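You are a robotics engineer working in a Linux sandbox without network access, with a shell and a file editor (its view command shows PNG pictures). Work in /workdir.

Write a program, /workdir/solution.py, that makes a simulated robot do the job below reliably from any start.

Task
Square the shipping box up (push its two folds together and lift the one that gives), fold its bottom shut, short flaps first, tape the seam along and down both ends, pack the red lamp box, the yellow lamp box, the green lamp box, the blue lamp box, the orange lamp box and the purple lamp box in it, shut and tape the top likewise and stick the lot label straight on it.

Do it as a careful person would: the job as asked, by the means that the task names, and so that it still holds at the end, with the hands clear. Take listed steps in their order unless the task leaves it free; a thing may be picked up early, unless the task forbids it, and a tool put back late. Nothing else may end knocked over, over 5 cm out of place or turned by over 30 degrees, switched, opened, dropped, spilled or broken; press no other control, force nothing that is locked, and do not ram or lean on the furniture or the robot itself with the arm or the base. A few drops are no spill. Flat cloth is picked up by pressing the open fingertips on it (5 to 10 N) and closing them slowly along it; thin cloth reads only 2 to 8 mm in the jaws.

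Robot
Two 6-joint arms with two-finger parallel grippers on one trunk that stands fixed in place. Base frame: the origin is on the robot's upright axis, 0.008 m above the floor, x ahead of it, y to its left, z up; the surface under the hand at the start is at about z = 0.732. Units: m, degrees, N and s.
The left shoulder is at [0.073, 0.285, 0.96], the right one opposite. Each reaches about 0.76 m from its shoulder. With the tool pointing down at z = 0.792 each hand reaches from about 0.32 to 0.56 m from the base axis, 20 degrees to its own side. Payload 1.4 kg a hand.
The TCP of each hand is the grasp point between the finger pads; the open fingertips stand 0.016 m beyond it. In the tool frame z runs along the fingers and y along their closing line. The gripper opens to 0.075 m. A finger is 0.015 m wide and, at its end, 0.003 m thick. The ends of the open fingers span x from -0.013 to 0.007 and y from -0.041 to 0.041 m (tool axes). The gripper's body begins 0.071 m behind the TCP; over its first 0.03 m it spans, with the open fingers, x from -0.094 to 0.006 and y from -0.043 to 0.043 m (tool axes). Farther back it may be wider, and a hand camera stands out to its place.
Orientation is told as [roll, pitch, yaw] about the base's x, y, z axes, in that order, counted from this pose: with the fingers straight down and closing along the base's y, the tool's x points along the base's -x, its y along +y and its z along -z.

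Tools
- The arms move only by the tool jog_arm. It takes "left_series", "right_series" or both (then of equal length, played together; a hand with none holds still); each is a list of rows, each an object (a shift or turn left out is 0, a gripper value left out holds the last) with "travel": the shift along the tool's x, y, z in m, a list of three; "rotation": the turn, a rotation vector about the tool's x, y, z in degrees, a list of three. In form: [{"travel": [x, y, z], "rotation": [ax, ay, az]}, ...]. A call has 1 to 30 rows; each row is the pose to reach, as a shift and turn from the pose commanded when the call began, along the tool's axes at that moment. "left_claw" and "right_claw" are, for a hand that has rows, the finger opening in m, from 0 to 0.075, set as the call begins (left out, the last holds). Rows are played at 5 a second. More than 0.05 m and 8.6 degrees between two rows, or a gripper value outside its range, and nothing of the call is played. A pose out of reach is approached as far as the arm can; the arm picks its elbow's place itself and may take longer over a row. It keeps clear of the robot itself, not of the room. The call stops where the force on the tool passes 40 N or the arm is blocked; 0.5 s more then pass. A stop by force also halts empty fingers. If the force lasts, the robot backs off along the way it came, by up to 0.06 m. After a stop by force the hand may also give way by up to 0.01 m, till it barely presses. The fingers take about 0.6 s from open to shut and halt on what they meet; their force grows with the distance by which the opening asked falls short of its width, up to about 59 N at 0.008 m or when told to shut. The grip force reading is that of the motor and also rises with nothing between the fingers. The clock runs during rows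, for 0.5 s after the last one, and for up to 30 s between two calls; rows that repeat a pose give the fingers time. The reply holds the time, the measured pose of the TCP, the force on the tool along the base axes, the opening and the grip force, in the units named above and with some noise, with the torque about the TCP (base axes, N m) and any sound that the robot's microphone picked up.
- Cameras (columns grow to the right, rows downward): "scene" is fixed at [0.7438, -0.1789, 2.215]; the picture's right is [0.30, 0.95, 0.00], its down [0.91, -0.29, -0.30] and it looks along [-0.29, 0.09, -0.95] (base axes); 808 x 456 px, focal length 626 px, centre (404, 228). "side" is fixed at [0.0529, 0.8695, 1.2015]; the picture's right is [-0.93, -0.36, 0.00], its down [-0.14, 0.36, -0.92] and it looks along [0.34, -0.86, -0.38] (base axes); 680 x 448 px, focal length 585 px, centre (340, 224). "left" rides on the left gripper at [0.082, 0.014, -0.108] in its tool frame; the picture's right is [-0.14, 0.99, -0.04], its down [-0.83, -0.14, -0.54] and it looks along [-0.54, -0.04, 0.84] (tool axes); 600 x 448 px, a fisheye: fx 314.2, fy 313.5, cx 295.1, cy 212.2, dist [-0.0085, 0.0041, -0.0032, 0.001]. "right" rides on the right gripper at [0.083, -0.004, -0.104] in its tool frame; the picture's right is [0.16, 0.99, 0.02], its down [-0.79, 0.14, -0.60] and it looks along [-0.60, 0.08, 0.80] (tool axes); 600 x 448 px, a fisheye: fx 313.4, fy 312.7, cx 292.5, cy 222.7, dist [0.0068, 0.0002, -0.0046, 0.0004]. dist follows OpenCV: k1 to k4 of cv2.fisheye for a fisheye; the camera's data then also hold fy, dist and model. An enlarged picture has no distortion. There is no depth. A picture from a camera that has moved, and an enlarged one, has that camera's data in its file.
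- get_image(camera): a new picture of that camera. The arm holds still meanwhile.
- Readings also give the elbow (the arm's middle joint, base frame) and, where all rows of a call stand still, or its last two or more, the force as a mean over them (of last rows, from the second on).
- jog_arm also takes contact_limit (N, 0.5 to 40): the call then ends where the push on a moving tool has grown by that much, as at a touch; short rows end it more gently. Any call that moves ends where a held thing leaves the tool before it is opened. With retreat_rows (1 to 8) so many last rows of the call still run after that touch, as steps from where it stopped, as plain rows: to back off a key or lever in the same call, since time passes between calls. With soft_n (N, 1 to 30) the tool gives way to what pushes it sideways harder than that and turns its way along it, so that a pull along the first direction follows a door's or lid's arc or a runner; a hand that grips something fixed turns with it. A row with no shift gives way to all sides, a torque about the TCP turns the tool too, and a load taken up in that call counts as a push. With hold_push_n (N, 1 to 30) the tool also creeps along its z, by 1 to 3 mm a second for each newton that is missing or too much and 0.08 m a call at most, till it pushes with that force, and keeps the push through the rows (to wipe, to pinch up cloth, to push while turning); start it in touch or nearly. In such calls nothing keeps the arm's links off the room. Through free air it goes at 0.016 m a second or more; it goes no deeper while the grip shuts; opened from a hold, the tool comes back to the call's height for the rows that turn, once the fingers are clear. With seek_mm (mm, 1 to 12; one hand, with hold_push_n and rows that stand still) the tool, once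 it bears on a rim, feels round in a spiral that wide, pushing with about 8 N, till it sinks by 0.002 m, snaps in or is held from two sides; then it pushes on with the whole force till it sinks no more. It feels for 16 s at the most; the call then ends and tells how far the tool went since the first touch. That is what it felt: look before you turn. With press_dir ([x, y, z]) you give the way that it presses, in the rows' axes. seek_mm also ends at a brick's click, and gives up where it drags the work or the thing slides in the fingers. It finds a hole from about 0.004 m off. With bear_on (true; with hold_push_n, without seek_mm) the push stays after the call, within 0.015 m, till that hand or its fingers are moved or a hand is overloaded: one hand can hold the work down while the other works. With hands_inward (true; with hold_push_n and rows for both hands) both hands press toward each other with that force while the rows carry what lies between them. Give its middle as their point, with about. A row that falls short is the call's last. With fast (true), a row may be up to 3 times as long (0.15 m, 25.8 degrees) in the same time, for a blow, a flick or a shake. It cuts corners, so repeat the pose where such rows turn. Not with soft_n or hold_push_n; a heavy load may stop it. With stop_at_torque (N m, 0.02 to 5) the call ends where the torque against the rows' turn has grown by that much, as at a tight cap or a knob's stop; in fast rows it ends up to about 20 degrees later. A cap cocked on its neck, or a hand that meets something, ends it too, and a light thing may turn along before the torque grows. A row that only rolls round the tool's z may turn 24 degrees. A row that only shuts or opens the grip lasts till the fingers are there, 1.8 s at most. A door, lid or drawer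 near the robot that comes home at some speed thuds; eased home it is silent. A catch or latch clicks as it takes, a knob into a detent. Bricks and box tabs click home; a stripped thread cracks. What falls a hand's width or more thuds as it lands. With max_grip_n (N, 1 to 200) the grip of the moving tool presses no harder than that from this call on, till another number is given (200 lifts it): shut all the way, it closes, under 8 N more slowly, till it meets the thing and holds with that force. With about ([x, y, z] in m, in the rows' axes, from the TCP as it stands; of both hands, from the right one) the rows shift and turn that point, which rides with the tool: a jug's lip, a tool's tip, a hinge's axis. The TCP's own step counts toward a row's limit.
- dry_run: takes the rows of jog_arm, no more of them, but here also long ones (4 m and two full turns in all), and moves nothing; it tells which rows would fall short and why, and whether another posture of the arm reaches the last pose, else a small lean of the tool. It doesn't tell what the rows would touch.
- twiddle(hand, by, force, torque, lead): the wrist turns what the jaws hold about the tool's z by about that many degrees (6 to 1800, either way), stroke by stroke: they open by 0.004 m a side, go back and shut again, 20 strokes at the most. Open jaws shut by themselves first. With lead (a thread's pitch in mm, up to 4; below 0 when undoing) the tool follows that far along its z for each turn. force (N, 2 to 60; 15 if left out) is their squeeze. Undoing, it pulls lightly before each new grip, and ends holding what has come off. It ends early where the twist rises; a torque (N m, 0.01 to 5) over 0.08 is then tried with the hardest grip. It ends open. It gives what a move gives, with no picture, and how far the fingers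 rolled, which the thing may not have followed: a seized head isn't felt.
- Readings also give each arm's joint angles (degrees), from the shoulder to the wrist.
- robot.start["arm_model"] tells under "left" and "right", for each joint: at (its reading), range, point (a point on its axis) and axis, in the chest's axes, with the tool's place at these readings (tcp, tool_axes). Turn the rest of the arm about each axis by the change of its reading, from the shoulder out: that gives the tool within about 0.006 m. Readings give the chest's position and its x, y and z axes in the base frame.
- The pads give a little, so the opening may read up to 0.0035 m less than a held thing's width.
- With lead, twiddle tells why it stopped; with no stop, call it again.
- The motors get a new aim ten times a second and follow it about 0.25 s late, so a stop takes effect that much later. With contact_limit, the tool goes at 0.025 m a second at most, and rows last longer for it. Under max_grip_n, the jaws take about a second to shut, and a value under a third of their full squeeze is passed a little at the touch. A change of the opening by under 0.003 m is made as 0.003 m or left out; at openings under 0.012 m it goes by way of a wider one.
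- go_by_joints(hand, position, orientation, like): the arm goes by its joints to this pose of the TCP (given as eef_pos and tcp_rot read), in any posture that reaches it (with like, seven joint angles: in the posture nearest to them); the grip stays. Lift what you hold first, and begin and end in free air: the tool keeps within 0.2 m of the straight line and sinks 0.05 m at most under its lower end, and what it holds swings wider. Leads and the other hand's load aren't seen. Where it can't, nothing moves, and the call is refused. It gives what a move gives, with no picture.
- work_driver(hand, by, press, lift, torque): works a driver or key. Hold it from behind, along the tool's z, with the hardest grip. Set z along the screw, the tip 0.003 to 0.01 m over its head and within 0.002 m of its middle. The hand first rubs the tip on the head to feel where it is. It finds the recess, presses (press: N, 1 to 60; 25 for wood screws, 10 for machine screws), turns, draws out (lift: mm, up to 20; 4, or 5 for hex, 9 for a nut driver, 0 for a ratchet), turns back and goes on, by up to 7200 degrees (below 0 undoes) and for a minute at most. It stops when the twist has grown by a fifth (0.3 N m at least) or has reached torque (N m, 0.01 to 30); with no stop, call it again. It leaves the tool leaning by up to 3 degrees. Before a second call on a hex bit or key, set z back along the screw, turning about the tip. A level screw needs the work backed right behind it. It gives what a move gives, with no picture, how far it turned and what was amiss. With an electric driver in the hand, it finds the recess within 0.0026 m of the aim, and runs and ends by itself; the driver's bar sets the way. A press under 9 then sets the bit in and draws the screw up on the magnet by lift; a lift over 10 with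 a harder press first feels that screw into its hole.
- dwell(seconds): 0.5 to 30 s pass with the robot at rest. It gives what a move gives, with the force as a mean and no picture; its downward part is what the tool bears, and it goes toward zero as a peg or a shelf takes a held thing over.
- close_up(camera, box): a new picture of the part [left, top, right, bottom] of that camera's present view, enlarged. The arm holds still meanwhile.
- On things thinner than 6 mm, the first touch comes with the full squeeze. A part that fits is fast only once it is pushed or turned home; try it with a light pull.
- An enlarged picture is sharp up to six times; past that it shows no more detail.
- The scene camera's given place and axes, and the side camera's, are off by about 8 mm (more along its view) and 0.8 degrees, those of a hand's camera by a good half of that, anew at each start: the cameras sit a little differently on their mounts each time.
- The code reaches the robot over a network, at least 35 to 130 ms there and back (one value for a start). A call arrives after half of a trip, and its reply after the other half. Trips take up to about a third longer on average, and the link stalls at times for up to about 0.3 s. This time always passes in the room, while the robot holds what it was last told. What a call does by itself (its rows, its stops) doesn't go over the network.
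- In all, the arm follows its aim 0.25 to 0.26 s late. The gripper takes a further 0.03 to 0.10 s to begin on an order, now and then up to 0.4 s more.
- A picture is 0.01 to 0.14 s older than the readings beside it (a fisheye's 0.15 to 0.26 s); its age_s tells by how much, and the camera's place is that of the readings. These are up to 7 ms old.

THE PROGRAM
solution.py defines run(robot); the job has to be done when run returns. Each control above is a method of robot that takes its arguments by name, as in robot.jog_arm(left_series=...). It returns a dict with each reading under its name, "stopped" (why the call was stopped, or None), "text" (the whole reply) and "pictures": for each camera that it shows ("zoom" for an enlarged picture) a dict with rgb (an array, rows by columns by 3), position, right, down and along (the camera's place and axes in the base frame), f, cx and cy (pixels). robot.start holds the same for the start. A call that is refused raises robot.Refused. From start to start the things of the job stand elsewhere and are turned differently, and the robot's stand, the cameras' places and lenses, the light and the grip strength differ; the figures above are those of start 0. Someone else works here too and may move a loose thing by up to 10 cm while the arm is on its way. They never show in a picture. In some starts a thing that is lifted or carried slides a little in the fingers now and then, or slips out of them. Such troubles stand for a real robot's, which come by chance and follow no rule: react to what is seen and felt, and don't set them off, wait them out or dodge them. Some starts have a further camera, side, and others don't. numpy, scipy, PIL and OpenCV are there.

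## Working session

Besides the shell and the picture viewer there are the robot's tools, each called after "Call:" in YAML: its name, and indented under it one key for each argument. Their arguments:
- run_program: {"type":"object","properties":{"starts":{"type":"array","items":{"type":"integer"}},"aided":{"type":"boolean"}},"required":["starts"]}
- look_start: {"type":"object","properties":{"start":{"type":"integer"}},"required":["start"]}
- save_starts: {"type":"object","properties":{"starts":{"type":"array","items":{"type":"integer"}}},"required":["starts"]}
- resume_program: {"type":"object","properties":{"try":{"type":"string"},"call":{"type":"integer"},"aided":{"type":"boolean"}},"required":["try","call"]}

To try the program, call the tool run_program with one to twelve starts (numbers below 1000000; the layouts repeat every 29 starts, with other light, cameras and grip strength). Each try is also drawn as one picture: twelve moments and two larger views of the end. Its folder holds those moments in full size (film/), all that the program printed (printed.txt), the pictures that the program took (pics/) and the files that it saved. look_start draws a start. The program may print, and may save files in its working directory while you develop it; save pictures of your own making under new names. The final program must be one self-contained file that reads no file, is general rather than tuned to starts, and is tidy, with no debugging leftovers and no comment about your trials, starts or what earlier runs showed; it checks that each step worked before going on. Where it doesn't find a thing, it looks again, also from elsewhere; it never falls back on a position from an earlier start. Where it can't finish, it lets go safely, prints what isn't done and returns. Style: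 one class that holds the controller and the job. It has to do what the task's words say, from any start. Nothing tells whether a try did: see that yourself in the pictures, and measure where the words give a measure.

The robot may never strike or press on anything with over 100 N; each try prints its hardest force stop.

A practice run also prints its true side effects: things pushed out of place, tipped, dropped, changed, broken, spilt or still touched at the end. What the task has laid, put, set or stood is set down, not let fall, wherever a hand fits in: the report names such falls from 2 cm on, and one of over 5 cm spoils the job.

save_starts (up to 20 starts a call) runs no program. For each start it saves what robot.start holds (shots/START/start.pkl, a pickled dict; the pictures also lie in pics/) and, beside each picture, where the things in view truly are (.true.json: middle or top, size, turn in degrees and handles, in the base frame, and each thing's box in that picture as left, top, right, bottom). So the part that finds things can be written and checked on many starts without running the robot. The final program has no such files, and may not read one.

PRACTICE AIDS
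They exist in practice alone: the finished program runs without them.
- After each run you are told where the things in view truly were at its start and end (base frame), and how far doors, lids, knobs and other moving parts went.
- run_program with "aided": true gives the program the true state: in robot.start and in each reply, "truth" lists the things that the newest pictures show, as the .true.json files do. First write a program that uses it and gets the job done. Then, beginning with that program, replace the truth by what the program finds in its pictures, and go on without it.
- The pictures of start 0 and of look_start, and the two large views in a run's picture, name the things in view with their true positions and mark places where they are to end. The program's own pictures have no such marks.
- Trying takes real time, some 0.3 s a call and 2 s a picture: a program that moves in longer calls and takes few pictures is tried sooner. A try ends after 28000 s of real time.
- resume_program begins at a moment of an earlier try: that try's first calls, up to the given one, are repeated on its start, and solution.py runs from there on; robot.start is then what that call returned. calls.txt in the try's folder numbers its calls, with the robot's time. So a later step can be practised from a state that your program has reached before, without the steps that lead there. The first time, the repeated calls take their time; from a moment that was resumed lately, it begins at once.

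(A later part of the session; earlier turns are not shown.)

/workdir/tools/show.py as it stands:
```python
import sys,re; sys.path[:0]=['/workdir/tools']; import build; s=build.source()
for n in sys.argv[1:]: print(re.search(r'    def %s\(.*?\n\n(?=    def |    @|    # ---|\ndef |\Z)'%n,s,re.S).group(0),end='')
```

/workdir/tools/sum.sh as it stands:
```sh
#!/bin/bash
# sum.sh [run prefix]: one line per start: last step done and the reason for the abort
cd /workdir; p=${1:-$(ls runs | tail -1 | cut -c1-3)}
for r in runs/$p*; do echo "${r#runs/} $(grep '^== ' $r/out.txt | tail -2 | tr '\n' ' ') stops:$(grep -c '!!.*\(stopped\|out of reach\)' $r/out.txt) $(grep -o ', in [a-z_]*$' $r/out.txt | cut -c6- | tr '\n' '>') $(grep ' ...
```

Call:
run_program:
  starts: [266,247,265,237,186,221]
  aided: true

```text
start 266: the program ran to its end; ended at 610 s after 289 calls; force stops 0; side effects: none; picture: runs/152_start266/film.png
truly, at the start (base frame, m): shipping box middle [0.518, -0.016, 0.752], turned -78.0 degrees; red lamp box middle [0.575, -0.354, 0.792], turned 81.0 degrees; shipping box inside top [0.47, -0.026, 0.828], turned -78.0 degrees; yellow lamp box middle [0.492, -0.337, 0.792], turned -145.0 degrees; green lamp box middle [0.386, -0.486, 0.792], turned -48.0 degrees; blue lamp box middle [0.397, -0.329, 0.792], turned -104.0 degrees; orange lamp box middle [0.488, -0.498, 0.792], turned -113.0 degrees; purple lamp box middle [0.401, -0.566, 0.792], turned -125.0 degrees; lot label middle [0.498, 0.397, 0.825], turned -123.0 degrees; shipping box back bottom flap middle [0.457, -0.182, 0.761], turned to 0.0 degrees (shut 90.0, open 0.0); label feeder middle [0.529, 0.377, 0.787], turned -123.0 degrees; shipping box back wall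 middle [0.549, -0.163, 0.761], turned to 178.0 degrees (shut 90.0, open 0.0); blue tape gun middle [0.568, 0.17, 0.779], turned 55.0 degrees; shipping box front bottom flap middle [0.426, -0.035, 0.752], turned to 0.0 degrees (shut 90.0, open 0.0); shipping box left bottom flap middle [0.423, 0.0, 0.758], turned to 0.0 degrees (shut 90.0, open 0.0); shipping box left wall middle [0.511, 0.018, 0.758], turned to 2.0 degrees (shut 90.0, open 0.0)
truly, at the end (base frame, m): shipping box middle [0.375, 0.059, 0.881], turned -68.0 degrees; red lamp box middle [0.575, -0.354, 0.792], turned 81.0 degrees; shipping box inside top [0.446, 0.088, 0.931], turned -68.0 degrees; yellow lamp box middle [0.492, -0.337, 0.792], turned -145.0 degrees; green lamp box middle [0.386, -0.486, 0.792], turned -48.0 degrees; blue lamp box middle [0.397, -0.329, 0.792], turned -104.0 degrees; orange lamp box middle [0.488, -0.498, 0.792], turned -113.0 degrees; purple lamp box middle [0.401, -0.566, 0.792], turned -125.0 degrees; lot label middle [0.498, 0.397, 0.825], turned -123.0 degrees; blue tape gun middle [0.623, 0.475, 0.779], turned -42.0 degrees; label feeder middle [0.529, 0.377, 0.787], turned -123.0 degrees; packing tape roll middle [0.808, 0.381, 0.772], turned -96.0 degrees; shipping box left wall middle [0.406, 0.189, 0.881], turned to 87.4 degrees (shut 90.0, open 0.0); shipping box left top flap middle [0.406, 0.188, 0.791], turned to 1.1 degrees (shut 90.0, open 0.0); shipping box left bottom flap middle [0.419, 0.153, 0.933], turned to 90.0 degrees (shut 90.0, open 0.0); shipping box back wall middle [0.52, 0.111, 0.881], turned to 92.6 degrees (shut 90.0, open 0.0)
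truly, parts that move: shipping box back bottom flap turns from 90 (shut) to 0 (open) degrees: 0 at the start, -7.4 to 90.3 on the way, 90.2 at the end; shipping box back wall turns from 90 (shut) to 0 (open) degrees: 178 at the start, 45 to 178 on the way, 92.6 at the end; shipping box front bottom flap turns from 90 (shut) to 0 (open) degrees: 0 at the start, -2.3 to 90.3 on the way, 90.3 at the end; shipping box left bottom flap turns from 90 (shut) to 0 (open) degrees: 0 at the start, 0 to 114.7 on the way, 90 at the end; shipping box left wall turns from 90 (shut) to 0 (open) degrees: 2 at the start, 2 to 135 on the way, 87.4 at the end; shipping box back top flap turns from 90 (shut) to 0 (open) degrees: 0 at the start, -4.2 to 2.6 on the way, 0.4 at the end; shipping box left top flap turns from 90 (shut) to 0 (open) degrees: 0 at the start, 0 to 1.2 on the way, 1.1 at the end; shipping box front top flap turns from 90 (shut) to 0 (open) degrees: 0 at the start, -1.7 to 1.6 on the way, -0.3 at the end

start 247: the program ran to its end; ended at 514 s after 245 calls; force stops 0; side effects: none; picture: runs/152_start247/film.png
truly, at the start (base frame, m): shipping box middle [0.545, -0.013, 0.743], turned -109.0 degrees; red lamp box middle [0.448, -0.561, 0.784], turned 107.0 degrees; shipping box inside top [0.498, 0.002, 0.819], turned -109.0 degrees; yellow lamp box middle [0.503, -0.453, 0.784], turned 8.0 degrees; green lamp box middle [0.374, -0.39, 0.784], turned -173.0 degrees; blue lamp box middle [0.366, -0.522, 0.784], turned -105.0 degrees; orange lamp box middle [0.546, -0.329, 0.784], turned -45.0 degrees; purple lamp box middle [0.454, -0.312, 0.784], turned -55.0 degrees; lot label middle [0.59, 0.384, 0.816], turned -104.0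 degrees; shipping box front bottom flap middle [0.456, 0.016, 0.743], turned to 0.0 degrees (shut 90.0, open 0.0); shipping box back bottom flap middle [0.408, -0.126, 0.752], turned to 0.0 degrees (shut 90.0, open 0.0); shipping box left bottom flap middle [0.471, 0.049, 0.749], turned to 0.0 degrees (shut 90.0, open 0.0); shipping box right bottom flap middle [0.401, -0.16, 0.745], turned to -0.0 degrees (shut 90.0, open 0.0); shipping box left wall middle [0.556, 0.02, 0.749], turned to 2.0 degrees (shut 90.0, open 0.0); shipping box back wall middle [0.497, -0.156, 0.752], turned to 178.0 degrees (shut 90.0, open 0.0); shipping box back top flap middle [0.586, -0.185, 0.752], turned to 0.0 degrees (shut 90.0, open 0.0)
truly, at the end (base frame, m): shipping box middle [0.386, 0.02, 0.872], turned -79.0 degrees; red lamp box middle [0.448, -0.561, 0.784], turned 107.0 degrees; shipping box inside top [0.462, 0.035, 0.922], turned -79.0 degrees; yellow lamp box middle [0.503, -0.453, 0.784], turned 8.0 degrees; green lamp box middle [0.374, -0.39, 0.784], turned -173.0 degrees; blue lamp box middle [0.366, -0.522, 0.784], turned -105.0 degrees; orange lamp box middle [0.546, -0.329, 0.784], turned -45.0 degrees; purple lamp box middle [0.454, -0.312, 0.784], turned -55.0 degrees; lot label middle [0.59, 0.384, 0.816], turned -104.0 degrees; blue tape gun middle [0.497, 0.437, 0.77], turned 68.0 degrees; label feeder middle [0.627, 0.375, 0.778], turned -104.0 degrees; shipping box left wall middle [0.441, 0.142, 0.872], turned to 87.4 degrees (shut 90.0, open 0.0); shipping box left top flap middle [0.441, 0.141, 0.782], turned to 0.2 degrees (shut 90.0, open 0.0); shipping box left bottom flap middle [0.447, 0.104, 0.924], turned to 90.0 degrees (shut 90.0, open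 0.0); shipping box right bottom flap middle [0.478, -0.04, 0.924], turned to 90.0 degrees (shut 90.0, open 0.0); shipping box right wall middle [0.484, -0.078, 0.872], turned to 87.4 degrees (shut 90.0, open 0.0)
truly, parts that move: shipping box front bottom flap turns from 90 (shut) to 0 (open) degrees: 0 at the start, -6.4 to 90.3 on the way, 90.3 at the end; shipping box back bottom flap turns from 90 (shut) to 0 (open) degrees: 0 at the start, -6.1 to 90.3 on the way, 90.3 at the end; shipping box left bottom flap turns from 90 (shut) to 0 (open) degrees: 0 at the start, 0 to 109.7 on the way, 90 at the end; shipping box right bottom flap turns from 90 (shut) to 0 (open) degrees: -0 at the start, -0 to 108.5 on the way, 90 at the end; shipping box left wall turns from 90 (shut) to 0 (open) degrees: 2 at the start, 2 to 135 on the way, 87.4 at the end; shipping box back wall turns from 90 (shut) to 0 (open) degrees: 178 at the start, 45 to 178 on the way, 92.6 at the end; shipping box back top flap turns from 90 (shut) to 0 (open) degrees: 0 at the start, -0.1 to 0 on the way, -0.1 at the end; shipping box left top flap turns from 90 (shut) to 0 (open) degrees: 0 at the start, 0 to 0.2 on the way, 0.2 at the end

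start 265: the program ran to its end; ended at 551 s after 259 calls; force stops 0; side effects: none; picture: runs/152_start265/film.png
truly, at the start (base frame, m): red lamp box middle [0.634, -0.303, 0.788], turned 45.0 degrees; shipping box inside top [0.464, 0.133, 0.824], turned -106.0 degrees; yellow lamp box middle [0.554, -0.217, 0.788], turned 139.0 degrees; green lamp box middle [0.428, -0.367, 0.788], turned 16.0 degrees; blue lamp box middle [0.517, -0.28, 0.788], turned -49.0 degrees; orange lamp box middle [0.439, -0.18, 0.788], turned 75.0 degrees; purple lamp box middle [0.609, -0.391, 0.788], turned -122.0 degrees; lot label middle [0.504, 0.481, 0.821], turned -62.0 degrees; shipping box back bottom flap middle [0.38, 0.001, 0.757], turned to 0.0 degrees (shut 90.0, open 0.0); shipping box right bottom flap middle [0.374, -0.034, 0.75], turned to -0.0 degrees (shut 90.0, open 0.0); shipping box front bottom flap middle [0.421, 0.145, 0.747], turned to 0.0 degrees (shut 90.0, open 0.0); shipping box left bottom flap middle [0.434, 0.178, 0.754], turned to 0.0 degrees (shut 90.0, open 0.0); shipping box back wall middle [0.47, -0.025, 0.757], turned to 178.0 degrees (shut 90.0, open 0.0); shipping box right wall middle [0.46, -0.059, 0.75], turned to 2.0 degrees (shut 90.0, open 0.0); shipping box left wall middle [0.521, 0.153, 0.754], turned to 2.0 degrees (shut 90.0, open 0.0); shipping box back top flap middle [0.56, -0.051, 0.757], turned to 0.0 degrees (shut 90.0, open 0.0)
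truly, at the end (base frame, m): shipping box middle [0.367, 0.023, 0.877], turned -72.0 degrees; red lamp box middle [0.634, -0.303, 0.788], turned 45.0 degrees; shipping box inside top [0.44, 0.048, 0.927], turned -72.0 degrees; yellow lamp box middle [0.554, -0.217, 0.788], turned 139.0 degrees; green lamp box middle [0.428, -0.367, 0.788], turned 16.0 degrees; blue lamp box middle [0.517, -0.28, 0.788], turned -49.0 degrees; orange lamp box middle [0.464, -0.441, 0.788], turned 18.0 degrees; purple lamp box middle [0.609, -0.391, 0.788], turned -122.0 degrees; lot label middle [0.504, 0.481, 0.821], turned -62.0 degrees; blue tape gun middle [0.408, 0.464, 0.775], turned 84.0 degrees; label feeder middle [0.538, 0.499, 0.783], turned -62.0 degrees; shipping box left wall middle [0.405, 0.151, 0.877], turned to 87.4 degrees (shut 90.0, open 0.0); shipping box left top flap middle [0.406, 0.15, 0.787], turned to 1.3 degrees (shut 90.0, open 0.0); shipping box left bottom flap middle [0.416, 0.114, 0.929], turned to 90.0 degrees (shut 90.0, open 0.0); shipping box back wall middle [0.514, 0.066, 0.877], turned to 92.6 degrees (shut 90.0, open 0.0); shipping box back top flap middle [0.513, 0.065, 0.783], turned to 2.1 degrees (shut 90.0, open 0.0)
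truly, parts that move: shipping box back bottom flap turns from 90 (shut) to 0 (open) degrees: 0 at the start, -6.8 to 90.3 on the way, 90.3 at the end; shipping box right bottom flap turns from 90 (shut) to 0 (open) degrees: -0 at the start, -0 to 109.9 on the way, 90 at the end; shipping box front bottom flap turns from 90 (shut) to 0 (open) degrees: 0 at the start, -5.6 to 90.3 on the way, 90.3 at the end; shipping box left bottom flap turns from 90 (shut) to 0 (open) degrees: 0 at the start, 0 to 119.1 on the way, 90 at the end; shipping box back wall turns from 90 (shut) to 0 (open) degrees: 178 at the start, 45 to 178 on the way, 92.6 at the end; shipping box right wall turns from 90 (shut) to 0 (open) degrees: 2 at the start, 2 to 135 on the way, 87.4 at the end; shipping box left wall turns from 90 (shut) to 0 (open) degrees: 2 at the start, 2 to 135 on the way, 87.4 at the end; shipping box back top flap turns from 90 (shut) to 0 (open) degrees: 0 at the start, -0.2 to 2.1 on the way, 2.1 at the end

start 237: the program ran to its end; ended at 531 s after 241 calls; force stops 0; side effects: none; picture: runs/152_start237/film.png
truly, at the start (base frame, m): shipping box middle [0.518, -0.016, 0.752], turned -78.0 degrees; red lamp box middle [0.575, -0.354, 0.792], turned 81.0 degrees; shipping box inside top [0.47, -0.026, 0.828], turned -78.0 degrees; yellow lamp box middle [0.492, -0.336, 0.792], turned -145.0 degrees; green lamp box middle [0.386, -0.485, 0.792], turned -48.0 degrees; blue lamp box middle [0.397, -0.329, 0.792], turned -104.0 degrees; orange lamp box middle [0.488, -0.498, 0.792], turned -113.0 degrees; purple lamp box middle [0.401, -0.566, 0.792], turned -125.0 degrees; lot label middle [0.497, 0.397, 0.825], turned -123.0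 degrees; label feeder middle [0.529, 0.377, 0.787], turned -123.0 degrees; blue tape gun middle [0.568, 0.17, 0.779], turned 55.0 degrees; shipping box left bottom flap middle [0.423, 0.0, 0.758], turned to 0.0 degrees (shut 90.0, open 0.0); shipping box left wall middle [0.511, 0.019, 0.758], turned to 2.0 degrees (shut 90.0, open 0.0); packing tape roll middle [0.52, -0.652, 0.772], turned 31.0 degrees; shipping box front bottom flap middle [0.426, -0.035, 0.752], turned to 0.0 degrees (shut 90.0, open 0.0)
truly, at the end (base frame, m): shipping box middle [0.378, 0.002, 0.881], turned -72.0 degrees; red lamp box middle [0.575, -0.354, 0.792], turned 81.0 degrees; shipping box inside top [0.451, 0.026, 0.931], turned -72.0 degrees; yellow lamp box middle [0.492, -0.336, 0.792], turned -145.0 degrees; green lamp box middle [0.386, -0.485, 0.792], turned -48.0 degrees; blue lamp box middle [0.397, -0.329, 0.792], turned -104.0 degrees; orange lamp box middle [0.488, -0.498, 0.792], turned -113.0 degrees; purple lamp box middle [0.401, -0.566, 0.792], turned -125.0 degrees; lot label middle [0.497, 0.397, 0.825], turned -123.0 degrees; blue tape gun middle [0.612, 0.491, 0.779], turned -42.0 degrees; label feeder middle [0.529, 0.377, 0.787], turned -123.0 degrees; packing tape roll middle [0.808, 0.381, 0.772], turned -96.0 degrees; shipping box left wall middle [0.418, 0.131, 0.881], turned to 88.7 degrees (shut 90.0, open 0.0); shipping box left top flap middle [0.418, 0.13, 0.791], turned to 1.3 degrees (shut 90.0, open 0.0); shipping box left bottom flap middle [0.429, 0.094, 0.933], turned to 89.9 degrees (shut 90.0, open 0.0)
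truly, parts that move: shipping box left bottom flap turns from 90 (shut) to 0 (open) degrees: 0 at the start, 0 to 111 on the way, 89.9 at the end; shipping box left wall turns from 90 (shut) to 0 (open) degrees: 2 at the start, 2 to 135 on the way, 88.7 at the end; shipping box front bottom flap turns from 90 (shut) to 0 (open) degrees: 0 at the start, -2.1 to 90.3 on the way, 90.2 at the end; shipping box left top flap turns from 90 (shut) to 0 (open) degrees: 0 at the start, 0 to 1.4 on the way, 1.3 at the end; shipping box front top flap turns from 90 (shut) to 0 (open) degrees: 0 at the start, -2.1 to 1.9 on the way, -0.1 at the end; shipping box back bottom flap turns from 90 (shut) to 0 (open) degrees: 0 at the start, -6.2 to 90.3 on the way, 90.2 at the end; shipping box back wall turns from 90 (shut) to 0 (open) degrees: 178 at the start, 45 to 178 on the way, 91.3 at the end; shipping box right bottom flap turns from 90 (shut) to 0 (open) degrees: -0 at the start, -0 to 110.8 on the way, 89.9 at the end

start 186: the program ran to its end; ended at 504 s after 242 calls; force stops 0; side effects: none; picture: runs/152_start186/film.png
truly, at the start (base frame, m): shipping box middle [0.465, 0.079, 0.735], turned -85.0 degrees; red lamp box middle [0.315, -0.213, 0.776], turned 60.0 degrees; shipping box inside top [0.416, 0.074, 0.812], turned -85.0 degrees; yellow lamp box middle [0.327, -0.452, 0.776], turned -15.0 degrees; green lamp box middle [0.514, -0.405, 0.776], turned 123.0 degrees; blue lamp box middle [0.414, -0.378, 0.776], turned -27.0 degrees; orange lamp box middle [0.525, -0.317, 0.776], turned -42.0 degrees; purple lamp box middle [0.426, -0.268, 0.776], turned -40.0 degrees; lot label middle [0.468, 0.44, 0.809], turned -95.0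 degrees; shipping box front bottom flap middle [0.372, 0.07, 0.735], turned to 0.0 degrees (shut 90.0, open 0.0); shipping box left bottom flap middle [0.373, 0.106, 0.742], turned to 0.0 degrees (shut 90.0, open 0.0); shipping box back bottom flap middle [0.385, -0.079, 0.744], turned to 0.0 degrees (shut 90.0, open 0.0); shipping box right bottom flap middle [0.393, -0.113, 0.738], turned to -0.0 degrees (shut 90.0, open 0.0); shipping box left wall middle [0.462, 0.114, 0.742], turned to 2.0 degrees (shut 90.0, open 0.0); shipping box back wall middle [0.479, -0.07, 0.744], turned to 178.0 degrees (shut 90.0, open 0.0); shipping box left top flap middle [0.552, 0.122, 0.742], turned to 0.0 degrees (shut 90.0, open 0.0)
truly, at the end (base frame, m): shipping box middle [0.342, 0.053, 0.865], turned -65.0 degrees; red lamp box middle [0.315, -0.213, 0.776], turned 60.0 degrees; shipping box inside top [0.411, 0.086, 0.915], turned -65.0 degrees; yellow lamp box middle [0.327, -0.452, 0.776], turned -15.0 degrees; green lamp box middle [0.514, -0.405, 0.776], turned 123.0 degrees; blue lamp box middle [0.414, -0.378, 0.776], turned -27.0 degrees; orange lamp box middle [0.525, -0.317, 0.776], turned -42.0 degrees; purple lamp box middle [0.426, -0.268, 0.776], turned -40.0 degrees; lot label middle [0.468, 0.44, 0.809], turned -95.0 degrees; blue tape gun middle [0.601, 0.555, 0.763], turned -37.0 degrees; label feeder middle [0.506, 0.437, 0.771], turned -95.0 degrees; packing tape roll middle [0.769, 0.473, 0.757], turned -95.0 degrees; packing tape roll middle [0.877, 0.36, 0.757], turned -78.0 degrees; shipping box left wall middle [0.366, 0.184, 0.865], turned to 87.4 degrees (shut 90.0, open 0.0); shipping box left top flap middle [0.366, 0.184, 0.775], turned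 to 0.5 degrees (shut 90.0, open 0.0); packing tape roll middle [0.503, -0.576, 0.757], turned -43.0 degrees
truly, parts that move: shipping box front bottom flap turns from 90 (shut) to 0 (open) degrees: 0 at the start, -3.5 to 90.3 on the way, 90.3 at the end; shipping box left bottom flap turns from 90 (shut) to 0 (open) degrees: 0 at the start, 0 to 110.7 on the way, 90 at the end; shipping box back bottom flap turns from 90 (shut) to 0 (open) degrees: 0 at the start, -6.1 to 90.3 on the way, 90.2 at the end; shipping box right bottom flap turns from 90 (shut) to 0 (open) degrees: -0 at the start, -0 to 111 on the way, 90 at the end; shipping box left wall turns from 90 (shut) to 0 (open) degrees: 2 at the start, 2 to 135 on the way, 87.4 at the end; shipping box back wall turns from 90 (shut) to 0 (open) degrees: 178 at the start, 45 to 178 on the way, 92.6 at the end; shipping box left top flap turns from 90 (shut) to 0 (open) degrees: 0 at the start, 0 to 0.5 on the way, 0.5 at the end; shipping box front top flap turns from 90 (shut) to 0 (open) degrees: 0 at the start, -1 to 1.8 on the way, 1.4 at the end

start 221: the program ran to its end; ended at 544 s after 255 calls; force stops 0; side effects: none; picture: runs/152_start221/film.png
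truly, at the start (base frame, m): shipping box middle [0.55, 0.106, 0.75], turned -106.0 degrees; red lamp box middle [0.498, -0.291, 0.791], turned -108.0 degrees; shipping box inside top [0.502, 0.12, 0.827], turned -106.0 degrees; yellow lamp box middle [0.398, -0.292, 0.791], turned -76.0 degrees; green lamp box middle [0.352, -0.22, 0.791], turned -98.0 degrees; blue lamp box middle [0.435, -0.175, 0.791], turned -139.0 degrees; orange lamp box middle [0.328, -0.353, 0.791], turned 1.0 degrees; purple lamp box middle [0.334, -0.421, 0.791], turned -109.0 degrees; lot label middle [0.476, 0.53, 0.823], turned -75.0 degrees; shipping box back bottom flap middle [0.418, -0.012, 0.759], turned to 0.0 degrees (shut 90.0, open 0.0); shipping box right bottom flap middle [0.412, -0.047, 0.753], turned to -0.0 degrees (shut 90.0, open 0.0); shipping box front bottom flap middle [0.459, 0.132, 0.75], turned to 0.0 degrees (shut 90.0, open 0.0); shipping box left bottom flap middle [0.473, 0.165, 0.757], turned to 0.0 degrees (shut 90.0, open 0.0); shipping box back wall middle [0.508, -0.038, 0.759], turned to 178.0 degrees (shut 90.0, open 0.0); shipping box left wall middle [0.559, 0.14, 0.757], turned to 2.0 degrees (shut 90.0, open 0.0); packing tape roll middle [0.534, -0.518, 0.771], turned -16.0 degrees
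truly, at the end (base frame, m): shipping box middle [0.35, 0.042, 0.88], turned -66.0 degrees; red lamp box middle [0.498, -0.291, 0.791], turned -108.0 degrees; shipping box inside top [0.42, 0.073, 0.929], turned -66.0 degrees; yellow lamp box middle [0.398, -0.292, 0.791], turned -76.0 degrees; green lamp box middle [0.352, -0.22, 0.791], turned -98.0 degrees; blue lamp box middle [0.434, -0.371, 0.791], turned 83.0 degrees; orange lamp box middle [0.328, -0.353, 0.791], turned 1.0 degrees; purple lamp box middle [0.334, -0.421, 0.791], turned -109.0 degrees; lot label middle [0.476, 0.53, 0.823], turned -75.0 degrees; blue tape gun middle [0.38, 0.4, 0.777], turned -79.0 degrees; label feeder middle [0.513, 0.539, 0.786], turned -75.0 degrees; shipping box left wall middle [0.376, 0.172, 0.88], turned to 87.4 degrees (shut 90.0, open 0.0); shipping box left top flap middle [0.377, 0.171, 0.79], turned to 1.0 degrees (shut 90.0, open 0.0); shipping box left bottom flap middle [0.39, 0.136, 0.932], turned to 90.0 degrees (shut 90.0, open 0.0); shipping box back wall middle [0.493, 0.098, 0.88], turned to 92.6 degrees (shut 90.0, open 0.0); shipping box back top flap middle [0.492, 0.097, 0.786], turned to 1.9 degrees (shut 90.0, open 0.0)
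truly, parts that move: shipping box back bottom flap turns from 90 (shut) to 0 (open) degrees: 0 at the start, -6.1 to 90.3 on the way, 90.2 at the end; shipping box right bottom flap turns from 90 (shut) to 0 (open) degrees: -0 at the start, -0 to 109.2 on the way, 90 at the end; shipping box front bottom flap turns from 90 (shut) to 0 (open) degrees: 0 at the start, -4.3 to 90.3 on the way, 90.3 at the end; shipping box left bottom flap turns from 90 (shut) to 0 (open) degrees: 0 at the start, 0 to 108.2 on the way, 90 at the end; shipping box back wall turns from 90 (shut) to 0 (open) degrees: 178 at the start, 45 to 178 on the way, 92.6 at the end; shipping box left wall turns from 90 (shut) to 0 (open) degrees: 2 at the start, 2 to 135 on the way, 87.4 at the end; shipping box left top flap turns from 90 (shut) to 0 (open) degrees: 0 at the start, 0 to 1 on the way, 1 at the end; shipping box front top flap turns from 90 (shut) to 0 (open) degrees: 0 at the start, -1.9 to 1.8 on the way, 0.5 at the end
```

```bash
cd /workdir; bash tools/sum.sh; for r in runs/152*; do echo $r; sed -n '/ s3$/,/ s4$/p' $r/out.txt | grep -v '^$\|done\|==' | cut -c1-140; grep 'taping ease\|nudge\|AGAIN' $r/out.txt; done
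```

```text
152_start186 == [242] t=504.2 s6 == [242] t=504.2 end  stops:0  
152_start221 == [255] t=544.1 s6 == [255] t=544.1 end  stops:0  
152_start237 == [241] t=530.8 s6 == [241] t=530.8 end  stops:0  
152_start247 == [245] t=513.8 s6 == [245] t=513.8 end  stops:0  
152_start265 == [259] t=551.0 s6 == [259] t=551.0 end  stops:0  
152_start266 == [289] t=610.2 s6 == [289] t=610.2 end  stops:1  
runs/152_start186
  [131] down T: [0.326, 0.051, 0.855] -65.0 65 in [0.371, 0.07, 0.933] th [90.3, 89.7] bb=0 fb=0 lb=0 rb=0
[  0.4111   0.0891 -65.3266  90.    ]
   box [  0.439   0.105 -65.292  87.84   -0.      1.848   1.388  -0.02 ] 0.94
   footing 0.0 landing [  0.4429   0.1037 -65.3266  90.    ] table 0.7331134518409876
  [136] landed T: [0.368, 0.076, 0.865] -65.0 90 in [0.438, 0.108, 0.915] th [87.5] bb=0 fb=0 lb=0 lt=0 rb=0
   box [  0.439   0.105 -65.26   87.838   0.559   1.478   1.323  -0.009] 0.94
   apart 0.2284784194995241
   box [  0.413   0.09  -66.147  87.658   1.668   1.783  -0.021  -0.527] 0.96
  [146] kept T: [0.343, 0.063, 0.865] -66.0 90 in [0.414, 0.094, 0.915] th [87.1] bb=0 fb=0 lb=0 lt=0 rb=0
   nudge 0 0.3 0.3
   taping ease 0.681356944275073 -0.9271838545667874
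runs/152_start221
  [145] down T: [0.337, 0.043, 0.869] -67.0 65 in [0.382, 0.061, 0.946] th [90.3, 89.7] bb=0 fb=0 lb=0 rb=0
[  0.4212   0.0784 -67.6398  90.    ]
   box [  0.455   0.092 -67.065  87.253  -0.903   1.51    2.812   1.578] 0.93
   footing 0.005 landing [  0.4536   0.0917 -67.6398  90.    ] table 0.7442369948192967
  [150] landed T: [0.382, 0.065, 0.88] -67.0 90 in [0.452, 0.094, 0.929] th [87.9] bb=1 fb=0 lb=0 lt=1
   box [  0.455   0.092 -67.132  87.113  -0.575   1.536   2.737   1.46 ] 0.94
   apart 0.23111227176104537
   box [  0.426   0.08  -69.191  88.238  -0.55    1.107   3.257   1.35 ] 0.89
  [160] kept T: [0.352, 0.054, 0.88] -69.0 90 in [0.423, 0.081, 0.929] th [89.1, 90.9] bb=1 fb=0 lb=0 lt=1
   nudge 0 0.3 0.3
   taping ease 0.5468641726213649 -0.9563047559630355
runs/152_start237
  [131] down T: [0.354, 0.024, 0.872] -78.0 66 in [0.402, 0.033, 0.949] th [90.1, 89.9] bb=-1 bt=0 fb=0 lb=0 lt=1
[134] reach -19.9 left [ 32.  53.  14.  82.  98. -48.]
[  0.4486   0.0399 -77.5809  90.    ]
   box [  0.478   0.054 -77.903  87.343  -1.203   0.044   3.579   2.223] 0.98
   footing 0.01 landing [  0.4828   0.0474 -77.5809  90.    ] table 0.7460928020752895
  [136] landed T: [0.398, 0.037, 0.881] -78.0 90 in [0.473, 0.053, 0.931] th [87.5] fb=0 lb=0
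   box [  0.478   0.054 -77.846  87.26   -1.045  -0.644   3.573   1.942] 0.96
   apart 0.22599790134767375
   box [  0.451   0.046 -78.637  87.333  -1.319  -0.49    3.688   2.12 ] 0.95
  [146] kept T: [0.371, 0.03, 0.881] -79.0 90 in [0.447, 0.045, 0.931] th [87.5] fb=0 lb=0
   nudge 0 -0.13 -0.13
   taping ease -0.05370583883410688 -0.9563047559630355
runs/152_start247
  [133] down T: [0.377, 0.016, 0.863] -77.0 66 in [0.425, 0.026, 0.94] th [90.7, 89.3] bb=-1 fb=0 lb=0 rb=0
[135] reach -18.3 left [ 31.  64.  13.  76.  99. -49.]
[136] reach -33.0 left [ 32.  57.  13.  83.  99. -48.]
[  0.4682   0.029  -77.1094  90.    ]
   box [  0.498   0.041 -78.141  86.674  -0.071   0.795   1.042   0.991] 0.99
   footing 0.005 landing [  0.5023   0.0368 -77.1094  90.    ] table 0.7403304736636424
  [138] landed T: [0.421, 0.032, 0.872] -78.0 90 in [0.496, 0.048, 0.922] th [86.9, 86.9] fb=0 lb=0 rb=0 rt=0
   box [  0.498   0.041 -78.104  86.435  -0.068   0.991   1.017   0.987] 1.01
   apart 0.22839231375462882
   box [  0.473   0.027 -78.581  84.802  -0.206   1.411   0.975   0.716] 1.0
  [148] kept T: [0.396, 0.022, 0.872] -78.0 90 in [0.471, 0.037, 0.922] th [84.6, 84.6] fb=0 lb=0 rb=0 rt=0
   nudge 0 0.15 0.15
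   taping ease 0.5001595683016418 -0.9271838545667874
runs/152_start265
  [146] down T: [0.351, 0.026, 0.867] -73.0 65 in [0.399, 0.038, 0.945] th [90.5, 89.5] bb=-1 fb=0 lb=0 rb=0
[148] reach -4.6 left [ 30.  59.  21.  79. 100. -46.]
[149] reach -26.9 left [ 31.  56.  13.  90. 100. -46.]
[  0.4369   0.0462 -74.1847  90.    ]
   box [  0.475   0.06  -73.352  86.38   -0.002   1.877   1.873   0.794] 0.99
   footing 0.01 landing [  0.4706   0.0557 -74.1847  90.    ] table 0.7458154204657839
  [151] landed T: [0.4, 0.045, 0.877] -73.0 90 in [0.473, 0.067, 0.927] th [86.1] fb=0 lb=0 lt=1
   box [  0.475   0.06  -73.287  86.25   -0.254   1.739   1.88    0.873] 1.01
   apart 0.2328626435590578
   box [  0.443   0.045 -74.456  86.272  -0.807   1.787   2.671   0.312] 0.98
  [161] kept T: [0.367, 0.031, 0.877] -75.0 90 in [0.441, 0.051, 0.927] th [86.3, 86.3] fb=0 lb=0 lt=1 rb=0
   nudge 0 0.26 0.26
   taping ease 0.33524691134267753 -0.9563047559630355
runs/152_start266
  [138] down T: [0.358, 0.033, 0.879] -77.0 66 in [0.407, 0.041, 0.956] th [89.5, 90.5] bb=-1 fb=0 lb=0 rb=0
[141] reach -20.1 left [ 31.  53.  14.  82.  97. -49.]
[  0.4511   0.0509 -77.0196  90.    ]
   box [  0.482   0.062 -77.608  88.441   0.888   2.187   1.185   0.945] 0.99
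   footing 0.005 landing [  0.4852   0.0588 -77.0196  90.    ] table 0.7465438803406967
  [143] landed T: [0.401, 0.048, 0.881] -77.0 90 in [0.475, 0.065, 0.931] th [88.4] fb=0 lb=0
   box [  0.482   0.062 -77.61   88.622   0.888   1.968   1.211   1.008] 0.99
   apart 0.22922492372656408
   box [  0.477   0.06  -59.423  87.596   0.001   0.06   11.878   0.   ] 0.61
  [153] kept T: [0.389, 0.044, 0.881] -59.0 90 in [0.455, 0.084, 0.931] th [66.2] fb=0 lb=0 lt=1
   AGAIN: short flap
   nudge 0.03 -19.83 0.3
  [195] nudged T: [0.375, 0.057, 0.881] -68.0 90 in [0.446, 0.086, 0.931] th [87.4, 92.6] bb=68 fb=-1 lb=87 rb=89
   nudge 0 0.3 0.3
   taping ease 0.9708040516420338 -0.9563047559630355
```

```bash
cd /workdir; ls; ./py tools/show.py slide_box keep_box_at stand_up
```

```text
cal
dev
exp
pics
py
runs
shots
solution.py
src
start0
tools
view
    def slide_box(self, end):
        way = np.linspace(self.clasp_box(0, 0.085, 7), end, 4)
        self.move_both([self.end_aims(place, 0, 0.085, 7, down=0.7) for place in way], 0.008, 3)
        self.leave_box(end, 0, 0.085)

    def keep_box_at(self, place, play=0.027):
        if np.linalg.norm((self.places["box"] - place)[:3] * (1, 1, 0.002)) > play:
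            self.slide_box(place)

    def stand_up(self):
        """Takes the lying carton by a bottom flap and stands it on its top flaps, well clear of the table's edge."""
        place, target = self.places["carton"], self.work_place()
        pitch, skew = self.choose(lambda angles: self.lift_ease(place, *angles), [(5, 25), (12, 22)])
        crease, yaw = self.upper_crease(place), place[2]
        pinch = self.lift_aim(crease, yaw, pitch, skew)
        self.travel("left", shifted(pinch, -0.075 * mix(yaw, Y, -X)), 0.05)
        self.move({"left": [pinch]})
        self.grip("left", 0)
        a = mix(target[2], Y, -X)
        footing = min(self.on_map(self.inland, self.on_box(aim(vec(along, -0.06, 0), DOWN), target).p) for along in (-0.114, 0.114))
        landing = target + 0.035 * (footing < 0.012) * vec(*a, 0)
        edge = vec(*landing[:2], self.table + 0.009) - 0.06 * a
        arc = [self.lift_aim(edge + 0.241 * mix(angle + 39.5, -a, Z), target[2], 66, skew) for angle in (63, 72, 82, 92)]
        self.move({"left": [self.lift_aim(crease + 0.11 * Z, yaw, 50, skew), shifted(arc[0], 0.022 * Z)]}, 0.012)
        self.move({"left": arc[:1]}, 0.004)
        self.peek("down")
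        self.grip("left", 0.035)
        self.move({"left": arc[1:]}, 0.008)
        self.move({"left": [shifted(arc[-1], 0.072 * Z - 0.01 * a)]})
        del self.obstacles["carton"]
        self.note("box", landing)
        self.stand_back("left")
        P(target)
        self.locate("box", "left")
        P("   footing", footing, "landing", landing, "table", self.table)
        self.short("landed")
        self.keep_box_at(target, 0.018)
        self.short("kept")
```

```bash
cd /workdir; cat src/90_job.py
```

```text
    # ------------------------------------------------------------------ the job

    def steps(self):
        """What is to be done, how, and which hands may let go in order to begin it anew."""
        tape = partial(self.insist, self.lay_strip, "the tape doesn't go on in one piece")
        return [("find the things", self.survey, HANDS),
                ("lay the tape gun ready", lambda: self.shift_gun(self.parking_place()), HANDS),
                ("square the box up", partial(self.insist, self.square_up, "the carton doesn't open"), HANDS),
                ("stand it on its head", self.stand_up, ()),
                ("fold its bottom shut", self.shut_flaps, ()),
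                ("tape its bottom", tape, ["left"]),
                ("turn it over", self.turn_over, ()),
                ("bring it to the lamp boxes", self.bring_box_to_lamps, HANDS),
                *((f"pack the {title(name)}", partial(self.pack, name, slot), HANDS) for name, slot in zip(HUES, SLOTS)),
                ("slide the box back", lambda: self.slide_box(self.work_place()), HANDS),
                ("fold its top shut", self.shut_flaps, ()),
                ("tape its top", tape, ["left"]),
                ("put the tape gun back", self.put_gun_back, HANDS),
                ("stick the label on", self.stick_label, ())]

    def find_fallen(self):
        """Finds what has slipped out of a hand."""
        hand, name = self.fallen
        guess = vec(*self.pose(hand).p[:2], *self.places[name][2:])
        self.grip(hand, 0.05)
        self.stand_back(hand)
        self.locate(name, hand, guess, 0.25)

    def see_through(self, step, hands):
        """Does a step. It does it anew if a thing slips out of the fingers, and after other trouble if hands may let go."""
        for spare in (3, 2, 1, 0):
            try:
                return step()
            except InterruptedError:
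                P("   FALLEN", self.fallen, self.pose(self.fallen[0]).p)
                self.find_fallen()
            except (RuntimeError, self.robot.Refused):
                P("   ANEW", __import__("sys").exc_info()[1])
                if not (hands and spare):
                    raise
                for hand in hands:
                    self.let_go(hand)
        raise RuntimeError("things keep slipping out of the fingers")

    def let_go(self, hand):
        """Sets down what a hand bears, or draws it off what it touches, and folds the arm away."""
        arm = self.arms[hand]
        if arm.load:
            self.set_down(hand, self.places[arm.load.name], min(OPEN, self.opening(hand) + 0.02))
        else:
            self.move({hand: [self.pose(hand)]})
            self.grip(hand, 0.03)
            self.move({hand: [shifted(arm.goal, 0.05 * Z - 0.03 * arm.goal.R[:, 2])]})
        self.stand_back(hand)

    def run(self):
        steps = self.steps()
        try:
            while steps:
                self.see_through(*steps[0][1:])
                del steps[0]
        except Exception as trouble:
            print(f"Stopped, as {trouble}. Not done: {', '.join(what for what, *_ in steps)}.")
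            for hand in HANDS:
                with suppress(Exception):
                    self.let_go(hand)
```

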